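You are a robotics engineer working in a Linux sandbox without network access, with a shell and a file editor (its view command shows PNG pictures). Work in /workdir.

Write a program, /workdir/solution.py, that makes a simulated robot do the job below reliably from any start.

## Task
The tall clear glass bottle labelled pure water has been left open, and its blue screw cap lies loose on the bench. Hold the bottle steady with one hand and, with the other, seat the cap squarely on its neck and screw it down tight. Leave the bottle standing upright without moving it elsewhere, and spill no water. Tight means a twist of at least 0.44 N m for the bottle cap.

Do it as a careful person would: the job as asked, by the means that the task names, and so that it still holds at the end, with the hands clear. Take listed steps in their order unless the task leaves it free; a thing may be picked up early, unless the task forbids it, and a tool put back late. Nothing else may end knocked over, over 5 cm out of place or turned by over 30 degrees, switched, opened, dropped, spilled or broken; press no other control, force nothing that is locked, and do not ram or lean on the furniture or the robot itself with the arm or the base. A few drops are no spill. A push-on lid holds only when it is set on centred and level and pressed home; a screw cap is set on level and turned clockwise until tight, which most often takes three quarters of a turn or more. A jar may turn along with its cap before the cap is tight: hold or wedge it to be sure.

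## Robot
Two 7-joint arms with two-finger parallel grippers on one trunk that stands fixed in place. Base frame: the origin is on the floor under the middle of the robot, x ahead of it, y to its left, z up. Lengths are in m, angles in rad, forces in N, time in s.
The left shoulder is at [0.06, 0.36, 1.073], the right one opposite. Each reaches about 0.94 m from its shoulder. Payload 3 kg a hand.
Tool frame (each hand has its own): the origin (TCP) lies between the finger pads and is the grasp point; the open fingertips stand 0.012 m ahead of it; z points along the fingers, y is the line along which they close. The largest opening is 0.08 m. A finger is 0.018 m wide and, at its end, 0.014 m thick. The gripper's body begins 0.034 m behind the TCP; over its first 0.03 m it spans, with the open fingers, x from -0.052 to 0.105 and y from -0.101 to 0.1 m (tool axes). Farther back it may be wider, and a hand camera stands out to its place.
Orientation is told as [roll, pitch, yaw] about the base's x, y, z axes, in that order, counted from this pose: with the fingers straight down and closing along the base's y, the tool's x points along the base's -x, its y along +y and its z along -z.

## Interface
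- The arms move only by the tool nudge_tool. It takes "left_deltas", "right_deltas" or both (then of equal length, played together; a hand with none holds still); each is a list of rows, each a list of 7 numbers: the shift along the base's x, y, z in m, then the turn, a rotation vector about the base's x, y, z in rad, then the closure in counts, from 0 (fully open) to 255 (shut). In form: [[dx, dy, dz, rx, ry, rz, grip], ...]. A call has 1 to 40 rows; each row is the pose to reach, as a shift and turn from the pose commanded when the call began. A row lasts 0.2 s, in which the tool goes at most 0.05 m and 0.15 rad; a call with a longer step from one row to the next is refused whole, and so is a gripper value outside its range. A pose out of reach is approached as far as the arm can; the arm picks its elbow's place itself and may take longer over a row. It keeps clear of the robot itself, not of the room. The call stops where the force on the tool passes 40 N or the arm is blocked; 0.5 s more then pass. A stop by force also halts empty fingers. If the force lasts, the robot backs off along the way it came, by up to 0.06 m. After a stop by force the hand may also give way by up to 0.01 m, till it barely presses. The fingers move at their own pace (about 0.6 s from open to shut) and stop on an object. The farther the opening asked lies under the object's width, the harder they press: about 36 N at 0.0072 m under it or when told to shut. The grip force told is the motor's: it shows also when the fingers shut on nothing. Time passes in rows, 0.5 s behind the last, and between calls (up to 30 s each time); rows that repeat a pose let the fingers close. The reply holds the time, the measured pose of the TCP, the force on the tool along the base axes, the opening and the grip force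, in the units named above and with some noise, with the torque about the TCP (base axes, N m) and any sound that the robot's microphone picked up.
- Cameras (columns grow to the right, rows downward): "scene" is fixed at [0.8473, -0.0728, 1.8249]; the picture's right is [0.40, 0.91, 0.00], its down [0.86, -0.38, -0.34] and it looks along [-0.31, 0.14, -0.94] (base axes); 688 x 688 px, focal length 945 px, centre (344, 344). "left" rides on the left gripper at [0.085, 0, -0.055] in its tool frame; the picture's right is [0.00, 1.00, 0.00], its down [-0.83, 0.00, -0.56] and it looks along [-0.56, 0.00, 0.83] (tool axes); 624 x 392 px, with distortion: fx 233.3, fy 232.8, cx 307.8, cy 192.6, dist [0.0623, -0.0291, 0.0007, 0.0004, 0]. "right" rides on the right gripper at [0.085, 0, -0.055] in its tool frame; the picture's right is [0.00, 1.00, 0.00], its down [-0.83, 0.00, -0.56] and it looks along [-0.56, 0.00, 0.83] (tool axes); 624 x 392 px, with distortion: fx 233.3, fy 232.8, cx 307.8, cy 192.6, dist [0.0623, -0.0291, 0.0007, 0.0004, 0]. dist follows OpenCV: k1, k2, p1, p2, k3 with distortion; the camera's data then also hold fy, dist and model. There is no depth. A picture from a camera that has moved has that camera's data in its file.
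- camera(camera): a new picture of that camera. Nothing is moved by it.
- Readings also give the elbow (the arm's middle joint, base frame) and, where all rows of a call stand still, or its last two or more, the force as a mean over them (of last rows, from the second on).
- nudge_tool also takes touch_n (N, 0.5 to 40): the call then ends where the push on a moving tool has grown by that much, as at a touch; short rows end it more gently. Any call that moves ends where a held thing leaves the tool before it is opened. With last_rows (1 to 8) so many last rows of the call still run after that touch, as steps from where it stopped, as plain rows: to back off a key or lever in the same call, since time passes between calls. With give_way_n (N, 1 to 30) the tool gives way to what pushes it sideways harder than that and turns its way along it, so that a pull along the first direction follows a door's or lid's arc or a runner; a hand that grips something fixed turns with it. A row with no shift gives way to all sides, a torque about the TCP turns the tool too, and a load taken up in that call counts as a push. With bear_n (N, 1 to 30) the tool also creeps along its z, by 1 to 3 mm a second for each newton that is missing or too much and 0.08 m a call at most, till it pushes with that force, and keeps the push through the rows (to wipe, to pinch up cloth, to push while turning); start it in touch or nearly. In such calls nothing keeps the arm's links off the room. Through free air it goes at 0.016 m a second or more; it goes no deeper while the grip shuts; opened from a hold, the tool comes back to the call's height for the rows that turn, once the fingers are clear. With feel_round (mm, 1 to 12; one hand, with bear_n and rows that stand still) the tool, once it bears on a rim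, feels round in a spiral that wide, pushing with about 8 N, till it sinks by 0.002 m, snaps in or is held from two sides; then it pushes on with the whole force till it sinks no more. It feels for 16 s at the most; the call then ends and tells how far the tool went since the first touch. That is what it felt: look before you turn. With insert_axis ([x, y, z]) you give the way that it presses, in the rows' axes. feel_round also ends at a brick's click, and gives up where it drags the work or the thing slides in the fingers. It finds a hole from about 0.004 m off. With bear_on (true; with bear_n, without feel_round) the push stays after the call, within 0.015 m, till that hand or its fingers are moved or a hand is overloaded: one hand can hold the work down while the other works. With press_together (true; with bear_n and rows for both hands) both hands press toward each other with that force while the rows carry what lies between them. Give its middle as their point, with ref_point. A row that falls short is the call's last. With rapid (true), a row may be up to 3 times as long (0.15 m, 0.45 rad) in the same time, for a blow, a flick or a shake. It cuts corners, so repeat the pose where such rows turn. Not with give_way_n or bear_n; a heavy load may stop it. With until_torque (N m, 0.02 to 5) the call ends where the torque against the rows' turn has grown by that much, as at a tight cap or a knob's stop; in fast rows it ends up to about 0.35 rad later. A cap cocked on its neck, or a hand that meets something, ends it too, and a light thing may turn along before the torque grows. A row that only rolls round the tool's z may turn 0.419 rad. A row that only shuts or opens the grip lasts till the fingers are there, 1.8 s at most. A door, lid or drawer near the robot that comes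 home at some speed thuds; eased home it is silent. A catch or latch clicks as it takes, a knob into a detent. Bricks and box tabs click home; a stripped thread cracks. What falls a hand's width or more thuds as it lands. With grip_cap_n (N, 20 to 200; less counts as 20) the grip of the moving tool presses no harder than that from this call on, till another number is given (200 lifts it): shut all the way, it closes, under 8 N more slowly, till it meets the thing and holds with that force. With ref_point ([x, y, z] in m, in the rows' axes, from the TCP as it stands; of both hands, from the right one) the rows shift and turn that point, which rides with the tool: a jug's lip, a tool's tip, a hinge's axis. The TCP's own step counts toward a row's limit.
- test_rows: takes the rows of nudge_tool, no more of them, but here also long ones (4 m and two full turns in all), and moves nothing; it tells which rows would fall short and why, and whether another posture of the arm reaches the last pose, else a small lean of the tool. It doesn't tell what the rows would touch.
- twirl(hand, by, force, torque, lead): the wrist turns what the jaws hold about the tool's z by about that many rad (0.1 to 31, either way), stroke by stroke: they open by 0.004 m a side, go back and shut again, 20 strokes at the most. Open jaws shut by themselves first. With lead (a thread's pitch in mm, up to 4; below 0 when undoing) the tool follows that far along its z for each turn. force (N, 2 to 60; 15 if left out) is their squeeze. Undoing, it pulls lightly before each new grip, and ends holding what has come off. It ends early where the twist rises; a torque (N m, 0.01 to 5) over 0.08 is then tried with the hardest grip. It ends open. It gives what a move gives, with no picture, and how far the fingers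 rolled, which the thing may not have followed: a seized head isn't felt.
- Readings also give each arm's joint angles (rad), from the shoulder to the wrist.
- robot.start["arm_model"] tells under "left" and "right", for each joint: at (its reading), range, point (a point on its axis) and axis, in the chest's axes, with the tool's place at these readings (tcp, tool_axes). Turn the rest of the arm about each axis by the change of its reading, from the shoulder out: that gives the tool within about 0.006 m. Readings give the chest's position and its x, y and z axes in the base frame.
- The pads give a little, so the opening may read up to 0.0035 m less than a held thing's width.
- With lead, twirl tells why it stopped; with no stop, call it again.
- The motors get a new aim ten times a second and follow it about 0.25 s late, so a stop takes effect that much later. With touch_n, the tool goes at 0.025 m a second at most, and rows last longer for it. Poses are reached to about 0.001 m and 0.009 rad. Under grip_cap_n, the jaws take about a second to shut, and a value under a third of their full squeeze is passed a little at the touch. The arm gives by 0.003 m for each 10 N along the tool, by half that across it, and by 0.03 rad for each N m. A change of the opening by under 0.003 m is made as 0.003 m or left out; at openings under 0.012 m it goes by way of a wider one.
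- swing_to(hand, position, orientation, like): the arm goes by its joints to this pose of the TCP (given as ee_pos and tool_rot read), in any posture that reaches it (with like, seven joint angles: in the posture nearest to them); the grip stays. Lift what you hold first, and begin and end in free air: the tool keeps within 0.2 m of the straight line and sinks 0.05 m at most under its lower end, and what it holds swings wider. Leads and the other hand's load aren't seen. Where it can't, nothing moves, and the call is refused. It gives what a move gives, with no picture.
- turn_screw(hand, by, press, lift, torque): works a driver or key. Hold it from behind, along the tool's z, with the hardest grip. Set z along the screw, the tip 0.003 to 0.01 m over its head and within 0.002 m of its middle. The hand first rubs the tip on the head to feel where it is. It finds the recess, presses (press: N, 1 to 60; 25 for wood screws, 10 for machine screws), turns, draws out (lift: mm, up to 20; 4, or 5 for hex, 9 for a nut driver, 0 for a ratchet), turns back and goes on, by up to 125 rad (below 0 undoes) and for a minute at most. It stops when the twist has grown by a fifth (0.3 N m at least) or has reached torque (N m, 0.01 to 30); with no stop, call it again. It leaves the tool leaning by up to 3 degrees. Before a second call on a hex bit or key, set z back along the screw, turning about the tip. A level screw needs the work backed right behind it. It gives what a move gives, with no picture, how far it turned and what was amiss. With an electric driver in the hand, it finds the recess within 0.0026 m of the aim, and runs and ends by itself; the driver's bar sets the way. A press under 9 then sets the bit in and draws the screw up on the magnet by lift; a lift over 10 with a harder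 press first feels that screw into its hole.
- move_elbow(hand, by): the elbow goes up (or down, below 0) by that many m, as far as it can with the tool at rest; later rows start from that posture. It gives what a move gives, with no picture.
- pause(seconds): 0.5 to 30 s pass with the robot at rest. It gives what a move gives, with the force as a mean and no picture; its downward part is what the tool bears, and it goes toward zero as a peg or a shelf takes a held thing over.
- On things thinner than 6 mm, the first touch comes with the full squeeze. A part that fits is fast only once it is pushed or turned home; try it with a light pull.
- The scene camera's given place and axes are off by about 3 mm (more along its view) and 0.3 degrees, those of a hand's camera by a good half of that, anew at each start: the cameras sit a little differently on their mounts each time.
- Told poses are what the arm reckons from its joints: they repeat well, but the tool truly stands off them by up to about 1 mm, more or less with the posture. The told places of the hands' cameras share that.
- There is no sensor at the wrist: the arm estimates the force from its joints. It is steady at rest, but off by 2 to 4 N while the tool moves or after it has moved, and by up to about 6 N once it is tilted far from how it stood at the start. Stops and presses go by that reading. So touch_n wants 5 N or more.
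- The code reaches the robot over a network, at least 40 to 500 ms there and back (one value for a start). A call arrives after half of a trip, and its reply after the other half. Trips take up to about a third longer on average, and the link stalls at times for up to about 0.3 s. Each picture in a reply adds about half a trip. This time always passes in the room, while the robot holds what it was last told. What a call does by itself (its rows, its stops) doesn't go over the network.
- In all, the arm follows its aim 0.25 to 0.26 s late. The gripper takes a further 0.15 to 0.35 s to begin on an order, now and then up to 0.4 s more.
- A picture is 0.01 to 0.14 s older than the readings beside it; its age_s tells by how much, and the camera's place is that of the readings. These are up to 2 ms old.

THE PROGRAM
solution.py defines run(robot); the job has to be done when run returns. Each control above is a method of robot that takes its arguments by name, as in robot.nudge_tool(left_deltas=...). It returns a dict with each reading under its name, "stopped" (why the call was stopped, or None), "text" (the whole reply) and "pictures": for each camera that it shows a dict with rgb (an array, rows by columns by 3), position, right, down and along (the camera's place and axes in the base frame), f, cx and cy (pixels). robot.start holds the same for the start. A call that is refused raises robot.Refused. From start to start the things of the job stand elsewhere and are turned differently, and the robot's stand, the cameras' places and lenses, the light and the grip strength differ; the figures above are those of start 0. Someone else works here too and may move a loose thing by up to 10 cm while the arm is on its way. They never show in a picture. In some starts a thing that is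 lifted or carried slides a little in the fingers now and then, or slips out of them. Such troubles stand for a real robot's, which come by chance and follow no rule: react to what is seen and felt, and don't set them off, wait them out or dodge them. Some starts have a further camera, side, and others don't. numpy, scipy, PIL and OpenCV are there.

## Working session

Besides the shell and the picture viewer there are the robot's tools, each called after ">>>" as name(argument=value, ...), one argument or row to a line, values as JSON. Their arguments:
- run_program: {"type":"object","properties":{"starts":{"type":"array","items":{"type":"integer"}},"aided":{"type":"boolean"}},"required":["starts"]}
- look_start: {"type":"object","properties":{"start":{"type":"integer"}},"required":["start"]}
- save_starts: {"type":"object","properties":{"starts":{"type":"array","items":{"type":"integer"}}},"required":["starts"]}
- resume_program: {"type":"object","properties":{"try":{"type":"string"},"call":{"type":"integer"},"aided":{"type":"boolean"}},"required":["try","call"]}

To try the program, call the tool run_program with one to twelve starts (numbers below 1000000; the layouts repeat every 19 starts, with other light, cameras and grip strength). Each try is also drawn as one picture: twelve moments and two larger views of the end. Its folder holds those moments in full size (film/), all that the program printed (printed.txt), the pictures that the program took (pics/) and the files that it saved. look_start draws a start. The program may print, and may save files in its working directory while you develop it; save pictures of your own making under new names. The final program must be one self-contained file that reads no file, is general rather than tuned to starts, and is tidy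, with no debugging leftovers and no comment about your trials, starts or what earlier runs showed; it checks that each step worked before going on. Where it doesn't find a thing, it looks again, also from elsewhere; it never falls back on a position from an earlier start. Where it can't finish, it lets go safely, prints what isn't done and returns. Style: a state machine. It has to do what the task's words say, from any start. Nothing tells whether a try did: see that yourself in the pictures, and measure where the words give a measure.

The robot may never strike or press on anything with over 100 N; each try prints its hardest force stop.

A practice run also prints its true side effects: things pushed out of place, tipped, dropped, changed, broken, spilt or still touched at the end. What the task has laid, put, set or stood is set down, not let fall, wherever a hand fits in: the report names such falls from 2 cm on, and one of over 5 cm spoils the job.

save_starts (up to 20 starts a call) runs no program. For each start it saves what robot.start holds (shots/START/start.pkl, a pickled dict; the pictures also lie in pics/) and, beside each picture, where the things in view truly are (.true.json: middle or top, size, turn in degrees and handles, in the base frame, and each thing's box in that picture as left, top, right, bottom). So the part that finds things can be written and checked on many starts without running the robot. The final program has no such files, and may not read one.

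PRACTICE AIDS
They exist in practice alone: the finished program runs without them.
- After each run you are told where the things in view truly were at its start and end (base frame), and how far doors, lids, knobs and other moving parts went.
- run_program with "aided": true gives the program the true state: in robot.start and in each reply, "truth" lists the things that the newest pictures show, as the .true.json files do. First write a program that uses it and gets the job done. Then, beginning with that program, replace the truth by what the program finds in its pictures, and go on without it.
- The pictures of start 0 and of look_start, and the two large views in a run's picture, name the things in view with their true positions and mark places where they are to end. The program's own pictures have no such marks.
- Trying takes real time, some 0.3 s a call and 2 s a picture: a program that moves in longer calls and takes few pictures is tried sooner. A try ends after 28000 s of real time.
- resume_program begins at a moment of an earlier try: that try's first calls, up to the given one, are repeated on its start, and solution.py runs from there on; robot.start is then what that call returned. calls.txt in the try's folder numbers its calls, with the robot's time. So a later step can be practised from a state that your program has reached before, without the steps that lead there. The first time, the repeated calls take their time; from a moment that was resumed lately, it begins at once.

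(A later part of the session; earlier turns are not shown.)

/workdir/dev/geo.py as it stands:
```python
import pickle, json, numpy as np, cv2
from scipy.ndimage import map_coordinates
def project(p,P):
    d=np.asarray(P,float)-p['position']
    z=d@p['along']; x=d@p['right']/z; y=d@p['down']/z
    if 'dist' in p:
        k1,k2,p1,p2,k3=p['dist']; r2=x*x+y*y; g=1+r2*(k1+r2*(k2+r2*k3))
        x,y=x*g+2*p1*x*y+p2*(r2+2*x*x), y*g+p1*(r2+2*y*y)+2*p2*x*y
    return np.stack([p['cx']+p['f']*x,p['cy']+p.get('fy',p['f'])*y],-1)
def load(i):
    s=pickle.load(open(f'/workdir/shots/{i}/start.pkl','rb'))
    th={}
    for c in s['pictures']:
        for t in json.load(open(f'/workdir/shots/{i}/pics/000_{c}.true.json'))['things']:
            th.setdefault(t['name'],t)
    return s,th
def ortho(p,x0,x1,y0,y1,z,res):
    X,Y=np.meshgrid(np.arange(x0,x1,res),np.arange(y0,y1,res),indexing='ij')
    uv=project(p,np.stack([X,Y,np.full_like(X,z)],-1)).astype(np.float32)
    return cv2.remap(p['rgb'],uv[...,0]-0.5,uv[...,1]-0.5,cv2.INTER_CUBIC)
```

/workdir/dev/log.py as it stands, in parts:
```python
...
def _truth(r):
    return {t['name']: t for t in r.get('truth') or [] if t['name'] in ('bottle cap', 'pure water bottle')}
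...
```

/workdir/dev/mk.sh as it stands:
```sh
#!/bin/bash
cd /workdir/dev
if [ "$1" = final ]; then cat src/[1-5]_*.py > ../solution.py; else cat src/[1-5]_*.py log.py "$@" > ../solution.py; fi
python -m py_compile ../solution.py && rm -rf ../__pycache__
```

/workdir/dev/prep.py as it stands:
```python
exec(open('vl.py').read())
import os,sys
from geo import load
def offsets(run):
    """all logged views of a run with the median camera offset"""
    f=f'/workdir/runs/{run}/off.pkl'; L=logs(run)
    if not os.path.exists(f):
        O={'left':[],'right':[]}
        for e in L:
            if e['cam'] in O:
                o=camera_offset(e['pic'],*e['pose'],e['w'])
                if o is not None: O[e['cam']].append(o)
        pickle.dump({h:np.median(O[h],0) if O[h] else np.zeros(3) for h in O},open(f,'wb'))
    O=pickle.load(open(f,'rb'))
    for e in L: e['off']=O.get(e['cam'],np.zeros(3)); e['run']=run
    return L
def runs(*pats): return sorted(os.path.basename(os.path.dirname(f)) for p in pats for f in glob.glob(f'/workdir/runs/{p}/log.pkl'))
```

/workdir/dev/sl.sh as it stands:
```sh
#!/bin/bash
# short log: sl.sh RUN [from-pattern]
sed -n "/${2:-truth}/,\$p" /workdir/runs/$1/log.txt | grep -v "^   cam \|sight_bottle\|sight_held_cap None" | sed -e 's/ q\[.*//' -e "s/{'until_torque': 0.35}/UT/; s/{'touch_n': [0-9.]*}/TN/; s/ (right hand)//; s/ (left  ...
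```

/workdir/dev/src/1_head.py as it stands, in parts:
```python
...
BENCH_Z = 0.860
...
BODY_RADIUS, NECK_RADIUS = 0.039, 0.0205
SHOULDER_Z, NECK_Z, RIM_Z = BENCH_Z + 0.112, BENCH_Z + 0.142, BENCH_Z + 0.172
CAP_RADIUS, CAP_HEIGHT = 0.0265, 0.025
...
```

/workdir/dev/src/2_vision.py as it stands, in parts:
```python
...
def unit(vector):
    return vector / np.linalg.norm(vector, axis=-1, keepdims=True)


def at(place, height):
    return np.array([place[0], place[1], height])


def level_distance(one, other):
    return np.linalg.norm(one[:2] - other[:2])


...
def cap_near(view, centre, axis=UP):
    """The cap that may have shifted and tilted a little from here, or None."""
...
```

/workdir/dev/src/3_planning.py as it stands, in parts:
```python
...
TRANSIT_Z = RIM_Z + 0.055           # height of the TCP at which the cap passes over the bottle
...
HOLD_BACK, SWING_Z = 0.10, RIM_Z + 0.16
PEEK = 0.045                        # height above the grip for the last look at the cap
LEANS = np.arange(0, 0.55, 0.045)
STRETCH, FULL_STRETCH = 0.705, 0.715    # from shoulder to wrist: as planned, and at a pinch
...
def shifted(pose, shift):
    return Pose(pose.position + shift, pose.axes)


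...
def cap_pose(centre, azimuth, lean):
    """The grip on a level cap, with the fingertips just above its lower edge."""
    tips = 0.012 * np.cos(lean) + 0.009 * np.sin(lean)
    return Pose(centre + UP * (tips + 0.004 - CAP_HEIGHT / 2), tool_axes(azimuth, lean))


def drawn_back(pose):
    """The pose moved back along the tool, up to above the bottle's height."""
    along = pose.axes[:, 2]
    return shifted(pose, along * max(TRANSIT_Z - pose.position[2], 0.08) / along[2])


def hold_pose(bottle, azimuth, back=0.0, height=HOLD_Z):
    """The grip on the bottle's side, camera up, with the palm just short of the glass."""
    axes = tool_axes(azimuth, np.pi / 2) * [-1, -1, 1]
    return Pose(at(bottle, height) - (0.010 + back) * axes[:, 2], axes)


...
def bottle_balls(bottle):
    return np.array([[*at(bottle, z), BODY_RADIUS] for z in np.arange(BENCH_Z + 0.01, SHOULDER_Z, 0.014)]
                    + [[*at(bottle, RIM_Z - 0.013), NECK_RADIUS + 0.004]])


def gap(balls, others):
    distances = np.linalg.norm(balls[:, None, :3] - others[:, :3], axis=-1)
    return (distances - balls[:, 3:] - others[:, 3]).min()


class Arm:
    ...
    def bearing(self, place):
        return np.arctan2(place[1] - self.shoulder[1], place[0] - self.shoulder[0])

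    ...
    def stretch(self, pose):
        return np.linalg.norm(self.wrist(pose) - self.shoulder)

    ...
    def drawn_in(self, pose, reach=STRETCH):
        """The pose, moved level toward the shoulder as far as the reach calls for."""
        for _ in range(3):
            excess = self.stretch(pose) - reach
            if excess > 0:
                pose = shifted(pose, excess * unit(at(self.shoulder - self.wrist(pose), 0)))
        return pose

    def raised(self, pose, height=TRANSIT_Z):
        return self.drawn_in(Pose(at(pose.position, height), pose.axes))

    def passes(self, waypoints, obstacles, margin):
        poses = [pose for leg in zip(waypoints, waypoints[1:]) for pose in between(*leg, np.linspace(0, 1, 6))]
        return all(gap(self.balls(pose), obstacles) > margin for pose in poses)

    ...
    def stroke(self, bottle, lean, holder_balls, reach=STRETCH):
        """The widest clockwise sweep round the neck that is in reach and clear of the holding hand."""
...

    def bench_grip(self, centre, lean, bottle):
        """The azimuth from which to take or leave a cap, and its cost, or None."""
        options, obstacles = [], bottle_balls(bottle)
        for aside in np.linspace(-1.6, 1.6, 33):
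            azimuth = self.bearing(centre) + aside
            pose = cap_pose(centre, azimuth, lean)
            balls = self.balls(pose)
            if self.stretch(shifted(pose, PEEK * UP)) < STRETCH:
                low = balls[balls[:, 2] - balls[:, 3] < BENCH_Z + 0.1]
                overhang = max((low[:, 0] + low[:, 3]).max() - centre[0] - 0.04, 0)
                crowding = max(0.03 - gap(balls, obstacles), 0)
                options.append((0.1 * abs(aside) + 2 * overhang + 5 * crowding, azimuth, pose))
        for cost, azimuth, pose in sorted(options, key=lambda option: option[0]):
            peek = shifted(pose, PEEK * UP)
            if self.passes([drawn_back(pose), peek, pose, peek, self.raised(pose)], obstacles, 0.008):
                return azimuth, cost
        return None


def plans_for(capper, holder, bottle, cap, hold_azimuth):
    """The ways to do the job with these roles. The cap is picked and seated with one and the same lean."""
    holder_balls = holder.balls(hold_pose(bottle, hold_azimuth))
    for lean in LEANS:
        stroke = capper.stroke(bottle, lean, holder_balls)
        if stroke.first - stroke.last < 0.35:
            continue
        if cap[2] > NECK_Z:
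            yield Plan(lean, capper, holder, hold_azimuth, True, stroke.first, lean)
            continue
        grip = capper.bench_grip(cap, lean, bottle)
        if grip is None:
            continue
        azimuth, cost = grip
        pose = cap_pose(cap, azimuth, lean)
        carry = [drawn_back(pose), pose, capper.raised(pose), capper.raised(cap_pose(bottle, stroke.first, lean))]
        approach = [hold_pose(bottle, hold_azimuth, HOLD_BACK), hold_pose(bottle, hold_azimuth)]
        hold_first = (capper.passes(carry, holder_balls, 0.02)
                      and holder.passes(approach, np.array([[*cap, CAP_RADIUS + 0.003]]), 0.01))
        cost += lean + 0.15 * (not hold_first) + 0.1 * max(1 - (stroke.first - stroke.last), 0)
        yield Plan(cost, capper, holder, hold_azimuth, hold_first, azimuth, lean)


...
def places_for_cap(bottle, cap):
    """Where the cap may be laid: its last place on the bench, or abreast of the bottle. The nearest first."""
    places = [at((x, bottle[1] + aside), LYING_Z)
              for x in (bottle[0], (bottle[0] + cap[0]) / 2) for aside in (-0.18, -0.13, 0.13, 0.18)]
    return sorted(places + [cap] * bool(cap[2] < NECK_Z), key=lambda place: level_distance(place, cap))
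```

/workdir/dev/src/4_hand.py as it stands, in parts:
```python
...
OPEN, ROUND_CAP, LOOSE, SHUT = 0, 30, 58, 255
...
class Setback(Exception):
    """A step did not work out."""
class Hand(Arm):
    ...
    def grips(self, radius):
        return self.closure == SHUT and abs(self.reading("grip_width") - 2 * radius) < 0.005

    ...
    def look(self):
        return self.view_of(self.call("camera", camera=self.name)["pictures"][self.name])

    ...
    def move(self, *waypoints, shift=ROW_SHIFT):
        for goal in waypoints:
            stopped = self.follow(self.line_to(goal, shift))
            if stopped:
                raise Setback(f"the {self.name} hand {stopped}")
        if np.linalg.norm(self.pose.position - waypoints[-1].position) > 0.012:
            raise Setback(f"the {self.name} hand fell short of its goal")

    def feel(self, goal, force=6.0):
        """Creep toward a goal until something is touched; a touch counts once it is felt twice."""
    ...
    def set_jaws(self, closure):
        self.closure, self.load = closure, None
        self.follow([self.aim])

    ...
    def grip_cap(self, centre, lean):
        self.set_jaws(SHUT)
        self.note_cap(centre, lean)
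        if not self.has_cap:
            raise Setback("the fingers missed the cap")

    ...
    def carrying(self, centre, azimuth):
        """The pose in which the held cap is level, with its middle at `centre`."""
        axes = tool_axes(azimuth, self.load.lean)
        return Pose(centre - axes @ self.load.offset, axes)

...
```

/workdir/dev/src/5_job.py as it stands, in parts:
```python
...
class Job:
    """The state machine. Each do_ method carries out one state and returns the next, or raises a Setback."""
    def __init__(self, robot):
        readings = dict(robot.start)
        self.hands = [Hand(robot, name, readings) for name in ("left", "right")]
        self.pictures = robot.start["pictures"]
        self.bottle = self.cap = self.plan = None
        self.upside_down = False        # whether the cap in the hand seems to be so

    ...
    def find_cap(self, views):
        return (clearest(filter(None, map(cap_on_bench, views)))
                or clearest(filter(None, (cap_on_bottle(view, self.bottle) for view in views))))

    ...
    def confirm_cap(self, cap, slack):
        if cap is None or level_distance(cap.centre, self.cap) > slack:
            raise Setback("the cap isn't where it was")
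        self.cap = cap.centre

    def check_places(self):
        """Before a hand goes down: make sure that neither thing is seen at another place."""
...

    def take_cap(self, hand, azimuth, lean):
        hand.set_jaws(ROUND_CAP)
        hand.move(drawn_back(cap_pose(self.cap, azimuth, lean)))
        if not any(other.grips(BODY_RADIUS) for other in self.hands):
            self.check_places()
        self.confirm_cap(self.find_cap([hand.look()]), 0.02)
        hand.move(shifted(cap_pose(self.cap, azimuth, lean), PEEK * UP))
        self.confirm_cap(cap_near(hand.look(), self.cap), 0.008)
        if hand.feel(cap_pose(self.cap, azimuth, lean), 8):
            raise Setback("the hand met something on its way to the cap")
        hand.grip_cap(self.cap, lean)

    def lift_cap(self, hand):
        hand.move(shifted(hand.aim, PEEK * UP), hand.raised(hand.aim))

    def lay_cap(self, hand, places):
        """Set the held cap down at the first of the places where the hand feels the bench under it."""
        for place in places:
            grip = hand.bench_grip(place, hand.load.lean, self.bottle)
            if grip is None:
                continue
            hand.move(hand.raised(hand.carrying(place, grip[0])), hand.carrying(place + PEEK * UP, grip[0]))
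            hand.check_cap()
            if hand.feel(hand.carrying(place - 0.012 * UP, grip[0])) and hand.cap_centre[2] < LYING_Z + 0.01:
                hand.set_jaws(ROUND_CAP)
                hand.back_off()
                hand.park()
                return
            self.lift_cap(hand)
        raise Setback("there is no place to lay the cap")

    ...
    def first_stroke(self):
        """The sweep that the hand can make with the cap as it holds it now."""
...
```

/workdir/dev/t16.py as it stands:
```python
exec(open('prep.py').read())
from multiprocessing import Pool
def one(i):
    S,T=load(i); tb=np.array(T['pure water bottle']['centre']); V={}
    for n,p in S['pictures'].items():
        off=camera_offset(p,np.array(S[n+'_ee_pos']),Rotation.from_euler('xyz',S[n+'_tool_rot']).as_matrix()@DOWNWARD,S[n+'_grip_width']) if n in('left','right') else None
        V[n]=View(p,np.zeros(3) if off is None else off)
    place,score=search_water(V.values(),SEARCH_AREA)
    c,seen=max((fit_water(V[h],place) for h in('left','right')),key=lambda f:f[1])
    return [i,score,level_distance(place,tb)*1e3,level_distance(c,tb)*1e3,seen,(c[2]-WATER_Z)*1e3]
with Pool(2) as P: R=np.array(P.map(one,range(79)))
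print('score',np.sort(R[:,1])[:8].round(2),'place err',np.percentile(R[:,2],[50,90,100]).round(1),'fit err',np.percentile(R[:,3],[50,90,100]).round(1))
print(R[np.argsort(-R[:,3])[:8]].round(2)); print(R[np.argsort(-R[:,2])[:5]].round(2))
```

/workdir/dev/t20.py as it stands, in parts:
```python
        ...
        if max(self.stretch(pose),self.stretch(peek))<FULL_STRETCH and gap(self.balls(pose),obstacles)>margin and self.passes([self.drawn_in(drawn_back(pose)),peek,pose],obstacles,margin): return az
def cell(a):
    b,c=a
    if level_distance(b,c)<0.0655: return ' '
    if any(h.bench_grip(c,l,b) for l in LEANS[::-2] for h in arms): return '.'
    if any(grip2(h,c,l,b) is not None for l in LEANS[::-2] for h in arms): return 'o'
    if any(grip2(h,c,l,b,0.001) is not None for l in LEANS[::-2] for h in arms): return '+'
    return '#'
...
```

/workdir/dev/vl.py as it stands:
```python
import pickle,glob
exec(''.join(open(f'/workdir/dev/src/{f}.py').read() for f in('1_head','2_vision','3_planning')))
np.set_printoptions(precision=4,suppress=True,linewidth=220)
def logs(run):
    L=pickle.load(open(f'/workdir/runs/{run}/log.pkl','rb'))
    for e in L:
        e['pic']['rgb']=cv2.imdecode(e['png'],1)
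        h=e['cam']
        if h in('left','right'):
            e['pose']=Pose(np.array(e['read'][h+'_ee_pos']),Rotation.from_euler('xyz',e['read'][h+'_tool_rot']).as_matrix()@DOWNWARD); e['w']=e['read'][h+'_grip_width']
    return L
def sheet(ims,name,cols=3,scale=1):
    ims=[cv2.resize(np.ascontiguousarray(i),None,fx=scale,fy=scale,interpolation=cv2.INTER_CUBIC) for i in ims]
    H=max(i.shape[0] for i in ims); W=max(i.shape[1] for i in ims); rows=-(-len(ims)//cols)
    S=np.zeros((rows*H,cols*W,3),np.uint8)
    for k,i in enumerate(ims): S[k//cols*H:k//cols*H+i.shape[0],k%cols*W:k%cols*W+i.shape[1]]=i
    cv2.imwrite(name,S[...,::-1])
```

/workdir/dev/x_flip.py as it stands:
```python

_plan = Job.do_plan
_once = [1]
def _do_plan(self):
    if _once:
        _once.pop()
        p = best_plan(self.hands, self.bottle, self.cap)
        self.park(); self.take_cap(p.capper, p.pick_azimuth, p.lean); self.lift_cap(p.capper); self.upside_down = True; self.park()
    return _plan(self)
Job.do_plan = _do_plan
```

```bash
cd /workdir/dev; python - <<'E'
p='src/3_planning.py'; s=open(p).read()
s=s.replace('''PEEK = 0.045                        # height above the grip for the last look at the cap''','''PEEK = 0.045                        # distance from the grip for the last look at the cap''')
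old=s[s.index("def drawn_back(pose):"):s.index("def hold_pose(")]
new='''def pick_pose(cap, bottle, azimuth, lean):
    """The grip that takes a cap: a little off its middle if it lies against the bottle."""
    against = cap[2] < NECK_Z and level_distance(cap, bottle) < BODY_RADIUS + CAP_RADIUS + 0.015
    return cap_pose(cap + against * 0.005 * unit(at(cap - bottle, 0)), azimuth, lean)


def backed(pose, distance):
    return shifted(pose, -distance * pose.axes[:, 2])


def drawn_back(pose):
    """The pose moved back along the tool, up to above the bottle's height."""
    return backed(pose, max(TRANSIT_Z - pose.position[2], 0.08) / -pose.axes[2, 2])


'''
s=s.replace(old,new)
s=s.replace("    return cap_pose(cap + against * 0.005 * unit(at(cap - bottle, 0)), azimuth, lean)","    return cap_pose(cap + 0.005 * unit(at(cap - bottle, 0)) if against else cap, azimuth, lean)")
old=s[s.index("    def bench_grip(self"):s.index("def plans_for(")]
new='''    def lift(self, pose):
        """The way up from a grip on the bench."""
        return [backed(pose, PEEK), self.raised(backed(pose, PEEK))]

    def bench_grip(self, cap, lean, bottle):
        """The azimuth from which to take or leave a cap, and its cost, or None."""
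        options, obstacles = [], bottle_balls(bottle)
        for aside in np.linspace(-1.6, 1.6, 33):
            azimuth = self.bearing(cap) + aside
            pose = pick_pose(cap, bottle, azimuth, lean)
            balls = self.balls(pose)
            room = gap(balls, obstacles)
            if room > 0.004 and max(self.stretch(pose), self.stretch(backed(pose, PEEK))) < STRETCH:
                low = balls[balls[:, 2] - balls[:, 3] < BENCH_Z + 0.1]
                overhang = max((low[:, 0] + low[:, 3]).max() - cap[0] - 0.04, 0)
                options.append((0.1 * abs(aside) + 2 * overhang + 0.003 / room, azimuth, pose))
        for cost, azimuth, pose in sorted(options, key=lambda option: option[0]):
            if self.passes([self.drawn_in(drawn_back(pose)), pose, *self.lift(pose)], obstacles, 0.004):
                return azimuth, cost
        return None


'''
s=s.replace(old,new)
s=s.replace('''        pose = cap_pose(cap, azimuth, lean)
        carry = [drawn_back(pose), pose, capper.raised(pose), capper.raised(cap_pose(bottle, stroke.first, lean))]''','''        pose = pick_pose(cap, bottle, azimuth, lean)
        carry = [drawn_back(pose), pose, *capper.lift(pose), capper.raised(cap_pose(bottle, stroke.first, lean))]''')
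s=s.replace('''    """Where the cap may be laid: its last place on the bench, or abreast of the bottle. The nearest first."""''','''    """Where the cap may be laid: its last place if that is roomy, or abreast of the bottle. The nearest first."""''')
s=s.replace('''places + [cap] * bool(cap[2] < NECK_Z), key''','''places + [cap] * bool(level_distance(cap, bottle) > 0.12), key''')
open(p,'w').write(s)

p='src/5_job.py'; s=open(p).read()
old=s[s.index("    def take_cap(self"):s.index("    def lay_cap(")]
new='''    def take_cap(self, hand, azimuth, lean):
        def grip():
            return pick_pose(self.cap, self.bottle, azimuth, lean)

        hand.set_jaws(ROUND_CAP)
        hand.move(hand.drawn_in(drawn_back(grip())))
        if not any(other.grips(BODY_RADIUS) for other in self.hands):
            self.check_places()
        self.confirm_cap(self.find_cap([hand.look()]), 0.02)
        hand.move(backed(grip(), PEEK))
        self.confirm_cap(cap_near(hand.look(), self.cap), 0.008)
        if hand.feel(grip(), 8):
            raise Setback("the hand met something on its way to the cap")
        hand.grip_cap(self.cap, lean)

'''
s=s.replace(old,new)
s=s.replace("self.lift_cap(hand)","hand.move(*hand.lift(hand.aim))")
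open(p,'w').write(s)
E
sed -i 's/self.lift_cap(p.capper)/p.capper.move(*p.capper.lift(p.capper.aim))/' x_flip.py
grep -n "PEEK\|lift" src/*.py; cat t14.py
```

```text
src/3_planning.py:10:PEEK = 0.045                        # distance from the grip for the last look at the cap
src/3_planning.py:157:    def lift(self, pose):
src/3_planning.py:159:        return [backed(pose, PEEK), self.raised(backed(pose, PEEK))]
src/3_planning.py:169:            if room > 0.004 and max(self.stretch(pose), self.stretch(backed(pose, PEEK))) < STRETCH:
src/3_planning.py:174:            if self.passes([self.drawn_in(drawn_back(pose)), pose, *self.lift(pose)], obstacles, 0.004):
src/3_planning.py:194:        carry = [drawn_back(pose), pose, *capper.lift(pose), capper.raised(cap_pose(bottle, stroke.first, lean))]
src/5_job.py:96:        hand.move(backed(grip(), PEEK))
src/5_job.py:108:            hand.move(hand.raised(hand.carrying(place, grip[0])), hand.carrying(place + PEEK * UP, grip[0]))
src/5_job.py:115:            hand.move(*hand.lift(hand.aim))
src/5_job.py:183:            hand.move(*hand.lift(hand.aim))
src/5_job.py:248:        hand.move(*hand.lift(hand.aim))
exec(open('vl.py').read())
from geo import load
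from multiprocessing import Pool
caps={4:(.84,.15),9:(.79,.05),12:(.79,.1),17:(.74,.05)}
def one(i):
    s,th=load(i); b=np.array(th['pure water bottle']['centre']); c=at(th.get('bottle cap',{}).get('centre') or (*caps[i],0),0.8725); arms=[Arm(h,s) for h in('left','right')]
    def sym(b,c):
        if level_distance(b,c)<0.075: return '_'
        p=best_plan(arms,b,c); return '.' if p is None else p.capper.name[0] if p.hold_first else p.capper.name[0].upper()
    return f'{i:2d} {b[:2]} {c[:2]} base {sym(b,c)} cap moved '+''.join(sym(b,c+0.1*d) for d in circle(8))+' bottle moved '+''.join(sym(b+0.1*d,c) for d in circle(8))
with Pool(2) as P: print('\n'.join(P.map(one,range(19))))
```

```bash
cd /workdir/dev; python t16.py; time python t14.py; sed -i "s/^def cell(a):/def cell(a):\n    b,c=a; p=best_plan(arms,b,c)\n    if p: return '%d'%min(9,p.capper.bench_grip(c,p.lean,b) and gap(p.capper.balls(pick_pose(c,b,p.pick_azimuth,p.lean)),bottle_balls(b))*500)\n    return 'r' if any(h.bench_grip(c,l,b) for l in LEANS for h in arms) else '#'\ndef cell0(a):/" t20.py; time python t20.py
```

```text
score [1.37 1.83 1.84 1.87 2.09 2.12 2.16 2.18] place err [1.4 3.  6.3] fit err [2.  4.7 7.4]
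[[53.    1.83  2.    7.37  0.97  5.02]
 [70.    2.57  2.83  5.74  0.99  5.57]
 [66.    2.45  2.24  5.64  1.    8.9 ]
 [72.    1.37  4.    4.96  0.81  6.09]
 [78.    2.42  1.41  4.91  1.    8.13]
 [23.    2.43  6.32  4.91  1.    5.58]
 [39.    2.3   0.    4.8   0.98  4.45]
 [ 4.    2.65  2.    4.75  1.    6.88]]
[[23.    2.43  6.32  4.91  1.    5.58]
 [24.    2.58  4.47  0.54  1.    1.06]
 [72.    1.37  4.    4.96  0.81  6.09]
 [32.    2.61  4.    1.9   1.    2.42]
 [63.    2.12  3.16  1.53  1.    5.49]]
 0 [ 0.69  -0.054] [0.79 0.1 ] base l cap moved llllllLl bottle moved llLlllll
 1 [ 0.738 -0.126] [0.74 0.05] base R cap moved lllRRRLl bottle moved RRlllRRR
 2 [ 0.707 -0.257] [0.74 0.05] base R cap moved R.RRRRRR bottle moved .RRlRR..
 3 [ 0.683 -0.195] [0.74 0.1 ] base l cap moved lllRRRRl bottle moved RRllllRR
 4 [ 0.8   -0.008] [0.84 0.15] base l cap moved .llllL_. bottle moved .L_lll..
 5 [ 0.656 -0.19 ] [0.74 0.05] base R cap moved lllRRRRl bottle moved RRlllRRR
 6 [ 0.775 -0.153] [0.79 0.1 ] base R cap moved ...RRRR. bottle moved .RlllRR.
 7 [ 0.725 -0.259] [0.74 0.05] base R cap moved R.RRRRRR bottle moved .RRlRR..
 8 [ 0.7   -0.114] [0.79 0.15] base l cap moved llllllll bottle moved .llllll.
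 9 [ 0.723 -0.128] [0.79 0.05] base l cap moved .lllRRl. bottle moved RLllllRR
10 [ 0.708 -0.077] [0.74 0.15] base l cap moved llllllll bottle moved RllllllR
11 [ 0.667 -0.178] [0.74 0.1 ] base l cap moved llllRRRl bottle moved RlllllRR
12 [ 0.774 -0.151] [0.79 0.1 ] base R cap moved ...RRRR. bottle moved .RllllR.
13 [ 0.752 -0.158] [0.79 0.1 ] base l cap moved lllRRRRl bottle moved .RllllR.
14 [ 0.699 -0.173] [0.79 0.1 ] base l cap moved llllRRRl bottle moved RlllllRR
15 [ 0.818 -0.186] [0.79 0.1 ] base R cap moved ...RRRR. bottle moved ..RllR..
16 [ 0.793 -0.167] [0.79 0.1 ] base R cap moved ...RRRR. bottle moved .RlllR..
17 [ 0.749 -0.123] [0.74 0.05] base R cap moved lllRRR_l bottle moved RR_llRRR
18 [ 0.691 -0.206] [0.79 0.05] base R cap moved .llRRRRR bottle moved RRllllR.
       near  right far   left     near  right far   left     near  right far   left     near  right far   left     near  right far   left  
0.066  5554444444#####444444554   4554444444#####444444555   5554444443#######2444444   5544444442#######4444444   455544443########4444555
0.072  68665565562####656656886   68865576564####656457886   6866547665#######4565566   8866657654######46556556   688655765#######46755688
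0.080  66665598565####689565666   665555986653###589955566   7755569865#######6565566   77556597563####356565555   666666987#######78966666
0.090  776667986563##3899777655   566666997564##3799566665   7666655965#######7756665   65555698655####465665676   788888999#######79988888
0.100  575567666636##5999967556   577676696676##5999896655   5777665968#######9756655   766656966462###634676677   999999999#######99999999
0.115  989999968766##6957999999   989999998775##6998999999   98999999753#####r6899999   999999968724##2677899999   999999999#######99999999
0.130  9999999999955#7989999999   999999999994##7799999999   99999999995#####59999999   999999999964##3599999999   999999999#######99999999
0.150  999999999994967999999999   9999999999982#8999999999   99999999999#####89999999   999999999984##3699999999   999999998#######99999999
real	0m31.967s
user	1m0.445s
sys	0m0.164s

real	1m30.030s
user	2m52.505s
sys	0m0.223s
```

```bash
cd /workdir/dev; ./mk.sh; sed -n 40,56p ../runs/018_start27/calls.txt | cut -c1-150
```

```text
40 59.8 s nudge_tool
41 64.6 s nudge_tool
42 67.0 s nudge_tool
43 70.7 s swing_to
44 70.8 s camera
45 71.0 s camera
46 71.3 s camera
47 76.5 s nudge_tool
48 76.5 s camera
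49 76.7 s camera
50 77.0 s camera
51 83.4 s nudge_tool
52 83.5 s camera
53 83.6 s camera
54 83.9 s camera
55 90.0 s nudge_tool
56 90.1 s camera
```

>>> resume_program(
  try="runs/018_start27",
  call=43,
  aided=true,
)

```text
start 27: the program crashed; ended at 71 s after 0 calls; force stops 0; side effects: none; picture: runs/019_start27/film.png
truly, at the start (base frame, m): pure water bottle middle [0.7, -0.114, 0.946], turned -1.0 degrees; sponge middle [0.925, -0.2, 0.873]; measuring cylinder middle [0.94, -0.39, 0.985], turned -90.0 degrees
truly, at the end (base frame, m): pure water bottle middle [0.7, -0.114, 0.946], turned -1.0 degrees
truly, parts that move: mixer cup slides from 0 (shut) to 4 (open) mm: -0 at the start, -0 to -0 on the way, -0 at the end; stirrer dial turns from 0 (shut) to 180 (open) degrees: 0 at the start, 0 to 0 on the way, 0 at the end; syringe plunger slides from 0 (shut) to 60 (open) mm: -0 at the start, -0 to -0 on the way, -0 at the end; spare computer power button slides from 0 (shut) to 2 (open) mm: -0 at the start, -0 to -0 on the way, -0 at the end; top lab drawer unit drawer slides from 0 (shut) to 455 (open) mm: 0 at the start, 0 to 0 on the way, 0 at the end
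Traceback (most recent call last):
  File "solution.py", line 1089, in run
    Job(robot).run()
    ~~~~~~~~~~~~~~^^
  File "solution.py", line 725, in run
    state = getattr(self, "do_" + state.name.lower())()
  File "solution.py", line 1064, in g
    r = f(self, *a)
  File "solution.py", line 845, in do_survey
    missing, bottle = "bottle", self.find_bottle(views)
                                ~~~~~~~~~~~~~~~~^^^^^^^
  File "solution.py", line 1064, in g
    r = f(self, *a)
  File "solution.py", line 751, in find_bottle
    place, score = search_water(views, SEARCH_AREA)
                   ~~~~~~~~~~~~^^^^^^^^^^^^^^^^^^^^
  File "solution.py", line 1085, in search_water
    r = _sw(*a); _p('      search', r[0][:2], round(r[1], 2)); return r
  File "solution.py", line 168, in search_water
    best = np.unravel_index(np.argmax(total[inner]), total[inner].shape)
                                      ~~~~~^^^^^^^
TypeError: 'int' object is not subscriptable
```

```bash
cd /workdir/dev; sed -i 's/        self.pictures = robot.start\["pictures"\]/        self.pictures = {"scene": None, "left": None, "right": None, **robot.start["pictures"]}/' src/5_job.py; ./mk.sh; grep -n "self.pictures" src/5_job.py
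```

```text
21:        self.pictures = {"scene": None, "left": None, "right": None, **robot.start["pictures"]}
47:        pictures, self.pictures = self.pictures, dict.fromkeys(self.pictures)
```

>>> resume_program(
  try="runs/018_start27",
  call=43,
  aided=true,
)

```text
start 27: the program ran to its end; ended at 185 s after 64 calls; force stops 0; side effects: none; picture: runs/020_start27/film.png
truly, at the start (base frame, m): pure water bottle middle [0.7, -0.114, 0.946], turned -1.0 degrees; sponge middle [0.925, -0.2, 0.873]; measuring cylinder middle [0.94, -0.39, 0.985], turned -90.0 degrees
truly, at the end (base frame, m): pure water bottle middle [0.699, -0.114, 0.946], turned -1.0 degrees; bottle cap middle [0.699, -0.114, 1.023], turned 15.0 degrees
truly, parts that move: stirrer dial turns from 0 (shut) to 180 (open) degrees: 0 at the start, 0 to 0 on the way, 0 at the end; mixer cup slides from 0 (shut) to 4 (open) mm: -0 at the start, -0 to -0 on the way, -0 at the end
The cap is screwed down tight.
```

```bash
cd /workdir/dev; ./sl.sh 020_start27 | cut -c1-200 | head -60; python summ.py '020*'
```

```text
truth {'pure water bottle': [0.7,-0.114,0.946]}
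== do_survey
 search [ 0.702 -0.114] 1.98
 find_bottle [ 0.702 -0.114 0.937]
 find_cap Cap(centre=([ 0.7217,-0.0504, 0.8725]),axis=([0.,0.,1.]),seen=np.float64(1.0))
== do_plan
 plan [ 0.702 -0.114 0.937] [ 0.7217 -0.0504 0.8725] capper left hold az 47 True pick -78 lean 31
== do_hold
 73.4 r n1 p[0.4793,-0.3599,1.2428] r[0.0,-0.002,-0.002] F[-0.2,-0.8,-0.9] Mz -0.08/0.07 w0.0801 tle[0.7,-0.114,0.946]y-1t0 
 77.1 r swing0 p[0.6267,-0.1942,1.1918] r[-0.915,1.571,3.04] F[0.1,-0.9,-3.8] Mz 0.2/0.09 w0.0801 tle[0.7,-0.114,0.946]y-1t0 cap[0.723,-0.05,0.872]y-95t0 
 search [ 0.702 -0.114] 2.05
 find_bottle [ 0.702 -0.114 0.937]
 find_cap Cap(centre=([ 0.7217,-0.0504, 0.8725]),axis=([0.,0.,1.]),seen=np.float64(1.0))
 80.2 r n5 p[0.6268,-0.1938,1.0922] r[1.506,1.571,-0.818] F[-1.7,0.0,-4.5] Mz 0.01/0.05 w0.0801 tle[0.7,-0.114,0.946]y-1t0 cap[0.723,-0.05,0.872]y-95t0 
 search [ 0.699 -0.113] 0.49
 water [ 0.6995 -0.1135 0.9378] 0.74
 82.1 r n5 p[0.6514,-0.1644,0.9948] r[1.897,1.571,-0.429] F[-0.4,0.1,-4.8] Mz 0.05/0.0 w0.0801 tle[0.7,-0.114,0.946]y-1t0 cap[0.723,-0.05,0.872]y-95t0 
 search [ 0.6985 -0.1125] 0.68
 water [ 0.6993 -0.1136 0.9378] 0.77
 83.6 r n3 p[0.6644,-0.1497,0.9257] r[2.444,1.571,0.119] F[-0.8,-2.7,-2.0] Mz 0.18/0.02 w0.0801 tle[0.7,-0.114,0.946]y-1t0 cap[0.723,-0.05,0.872]y-95t0 
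 search [ 0.7003 -0.1126] 0.69
 water [ 0.6997 -0.1136 0.9371] 0.95
 87.3 r n14 TN p[0.6922,-0.1206,0.9253] r[0.199,1.571,-2.127] F[-0.5,-0.7,-5.0] Mz 0.15/-0.13 w0.0801 tle[0.7,-0.114,0.946]y-1t0 cap[0.723,-0.05,0.872]y-95t0 
 89.0 r n1 p[0.6923,-0.1208,0.925] r[-0.58,1.571,-2.906] F[-1.1,-0.8,-4.8] Mz 0.03/-0.12 w0.0749 tle[0.7,-0.114,0.946]y-1t0 cap[0.723,-0.05,0.872]y-95t0 
 search [ 0.6997 -0.1136] 0.68
 water [ 0.6996 -0.1136 0.9374] 1.0
== do_pick
 90.1 l n1 p[0.4798,0.3602,1.2428] r[0.002,-0.003,-0.002] F[0.7,-1.5,0.5] Mz -0.11/0.01 w0.0707 tle[0.7,-0.114,0.946]y-1t0 cap[0.723,-0.05,0.872]y-95t0 
 94.1 l n17 p[0.697,0.0763,1.087] r[0.0,-0.534,-1.353] F[-0.2,1.0,0.0] Mz 0.13/-0.08 w0.0707 tle[0.699,-0.114,0.946]y-1t0 cap[0.723,-0.05,0.872]y-95t0 
 find_cap Cap(centre=([ 0.7218,-0.0498, 0.8725]),axis=([0.,0.,1.]),seen=np.float64(1.0))
 96.8 l n9 p[0.7179,-0.0232,0.9174] r[-0.002,-0.534,-1.353] F[-0.1,-0.5,0.3] Mz 0.18/-0.01 w0.0707 tle[0.699,-0.114,0.946]y-1t0 cap[0.723,-0.05,0.872]y-95t0 
 capfit (([ 0.7225,-0.0505, 0.8725]),([ 0.2,-0.5]),1.0)
 101.4 l n16 TN p[0.724,-0.046,0.8791] r[-0.002,-0.534,-1.353] F[-0.1,-0.3,-0.1] Mz 0.27/-0.07 w0.0707 tle[0.699,-0.114,0.946]y-1t0 cap[0.723,-0.05,0.872]y-95t0 
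 103.1 l n1 p[0.724,-0.0459,0.8792] r[-0.002,-0.534,-1.353] F[-0.1,-0.1,-0.2] Mz 0.26/-0.03 w0.0522 tle[0.699,-0.114,0.946]y-1t0 cap[0.725,-0.049,0.873]y-95t0 
 104.3 l n3 p[0.719,-0.0234,0.9176] r[-0.002,-0.534,-1.353] F[0.1,0.3,-1.5] Mz 0.12/-0.06 w0.0525 tle[0.699,-0.114,0.946]y-1t0 cap[0.72,-0.027,0.911]y-95t0 
 106.2 l n7 p[0.719,-0.0236,1.0869] r[-0.002,-0.534,-1.353] F[0.3,-0.7,-0.6] Mz -0.01/-0.05 w0.0522 tle[0.699,-0.114,0.946]y-1t0 cap[0.72,-0.027,1.081]y-95t0 
== do_seat
 111.0 l n21 p[0.6954,-0.1152,1.0866] r[-0.002,-0.539,0.457] F[-0.1,-1.3,-2.4] Mz 0.18/-0.09 w0.0518 tle[0.7,-0.114,0.946]y-1t0 cap[0.699,-0.113,1.081]y4t3 
 capfit (([ 0.7004,-0.1122, 1.0797]),([-3.8,-2.2]),0.99)
 load [-0.2 -0. 7.9] 30.9 -> [-1.4 0. 8.9] 26.5
 113.2 l n3 p[0.695,-0.1156,1.0602] r[-0.005,-0.461,0.468] F[-0.2,-1.9,-1.6] Mz 0.1/-0.01 w0.0518 tle[0.7,-0.114,0.946]y-1t0 cap[0.698,-0.114,1.054]y5t1 
 116.2 l n12 TN p[0.6951,-0.1159,1.0336] r[-0.004,-0.463,0.466] F[0.8,-1.6,-1.7] Mz 0.12/0.17 w0.0518 tle[0.699,-0.114,0.946]y-1t0 cap[0.699,-0.114,1.027]y4t0 ['st 12: touch']
 117.4 l n3 TN p[0.6946,-0.1158,1.0337] r[-0.007,-0.464,0.468] F[2.4,-3.0,-2.1] Mz 0.02/0.25 w0.0518 tle[0.699,-0.114,0.946]y-1t0 cap[0.698,-0.114,1.027]y4t0 ['st 3: touch']
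 capfit (([ 0.6991,-0.1131, 1.0256]),([1. ,0.3]),0.93)
 load [-1.4 0. 8.9] 26.5 -> [-1.1 0. 9.5] 26.5
== do_screw
 125.0 l n28 UT p[0.6997,-0.1099,1.0323] r[-0.002,-0.463,-1.742] F[-0.9,-1.5,-0.5] Mz 0.14/0.19 w0.0518 tle[0.699,-0.113,0.946]y-1t0 cap[0.699,-0.113,1.026]y-122t0 
 126.2 l n1 p[0.7007,-0.1084,1.0322] r[-0.002,-0.463,-1.742] F[-0.4,1.1,0.2] Mz -0.06/0.14 w0.0616 tle[0.699,-0.114,0.946]y-1t0 cap[0.699,-0.114,1.026]y-122t0 
 131.1 l n22 p[0.6992,-0.1148,1.0297] r[0.007,-0.178,0.057] F[-0.3,-0.5,-0.9] Mz -0.03/0.27 w0.0616 tle[0.699,-0.114,0.946]y-1t0 cap[0.699,-0.114,1.026]y-122t0 
 132.8 l n1 p[0.6989,-0.1147,1.0296] r[0.002,-0.178,0.058] F[-0.3,0.5,-1.9] Mz 0.08/0.34 w0.0518 tle[0.699,-0.114,0.946]y-1t0 cap[0.699,-0.114,1.026]y-122t0 
 137.3 l n18 UT p[0.6984,-0.1147,1.0286] r[0.002,-0.175,-1.335] F[0.1,0.9,0.3] Mz 0.06/0.15 w0.0518 tle[0.699,-0.114,0.946]y-1t0 cap[0.699,-0.114,1.025]y158t0 
 138.3 l n1 p[0.6994,-0.1151,1.0284] r[0.002,-0.175,-1.335] F[1.1,-0.4,-0.6] Mz -0.06/0.1 w0.0619 tle[0.699,-0.114,0.946]y-1t0 cap[0.699,-0.114,1.025]y155t0 
 141.9 l n15 p[0.6982,-0.1152,1.0283] r[0.007,-0.18,0.061] F[-0.6,-1.7,-0.4] Mz -0.03/0.11 w0.0619 tle[0.699,-0.114,0.946]y-1t0 cap[0.699,-0.114,1.025]y155t0 
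 143.5 l n1 p[0.6984,-0.1147,1.0284] r[0.005,-0.178,0.059] F[-0.7,0.5,-0.9] Mz -0.01/-0.02 w0.0518 tle[0.699,-0.114,0.946]y-1t0 cap[0.699,-0.114,1.025]y154t0 
 148.9 l n18 UT p[0.6985,-0.1141,1.0275] r[0.005,-0.176,-1.339] F[0.9,1.6,-0.1] Mz -0.05/-0.1 w0.0518 tle[0.699,-0.114,0.946]y-1t0 cap[0.699,-0.114,1.024]y74t0 
 149.9 l n1 p[0.698,-0.1152,1.0276] r[0.005,-0.176,-1.339] F[0.4,-0.5,-0.7] Mz -0.22/-0.09 w0.0619 tle[0.699,-0.114,0.946]y-1t0 cap[0.699,-0.114,1.024]y75t0 
 153.6 l n16 p[0.6987,-0.114,1.0276] r[0.005,-0.175,0.059] F[0.1,0.0,-1.4] Mz 0.1/-0.03 w0.0619 tle[0.699,-0.114,0.946]y-1t0 cap[0.699,-0.114,1.024]y75t0 
 155.1 l n1 p[0.6986,-0.1143,1.0275] r[0.003,-0.175,0.059] F[0.1,-0.3,-0.9] Mz -0.03/-0.03 w0.0522 tle[0.699,-0.114,0.946]y-1t0 cap[0.699,-0.114,1.024]y75t0 
 159.5 l n18 UT p[0.6987,-0.1136,1.027] r[0.002,-0.175,-0.813] F[-0.1,1.2,-0.5] Mz -0.12/0.0 w0.0522 tle[0.699,-0.114,0.946]y-1t0 cap[0.699,-0.114,1.023]y25t0 ['st 12: torque']
 160.2 l n1 p[0.6987,-0.1137,1.027] r[0.002,-0.174,-0.855] F[0.7,0.0,-0.5] Mz 0.36/-0.49 w0.0522 tle[0.699,-0.114,0.946]y-2t0 cap[0.699,-0.114,1.023]y22t0 
020:27    lT31  seats 1 turn 349 twist 0.68 slide [-1.2  1. ] -4.0 fit 0.93 ver 23.4/1 23.0/0 joint 2.0 water 0.74 0.77 0.95 1.00 moved b1 c2
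```

```bash
cd /workdir/dev; cat > x_drop.py <<'E'

_seat = Job.do_seat
_once = [1]
_OFF = {-54: 0, -126: 5, -257: 9, -195: 14, -8: 22, -190: 32, -153: 45, -259: 3}
def _do_seat(self):
    if _once:
        _once.pop()
        h = self.plan.capper
        off = _OFF[min(_OFF, key=lambda k: abs(k - self.y0 * 1e3))] / 1e3
        h.move(h.raised(h.carrying(self.bottle + [0, off, 0], self.first_stroke().first)))
        h.set_jaws(ROUND_CAP)
        raise Setback(f"DROPPED {off}")
    return _seat(self)
Job.do_seat = _do_seat
_in = Job.__init__
def _init(self, robot):
    _in(self, robot); self.y0 = _truth(robot.start)['pure water bottle']['centre'][1]
Job.__init__ = _init
MOST_SETBACKS = 4
E
./mk.sh x_drop.py
```

```text
(no output)
```

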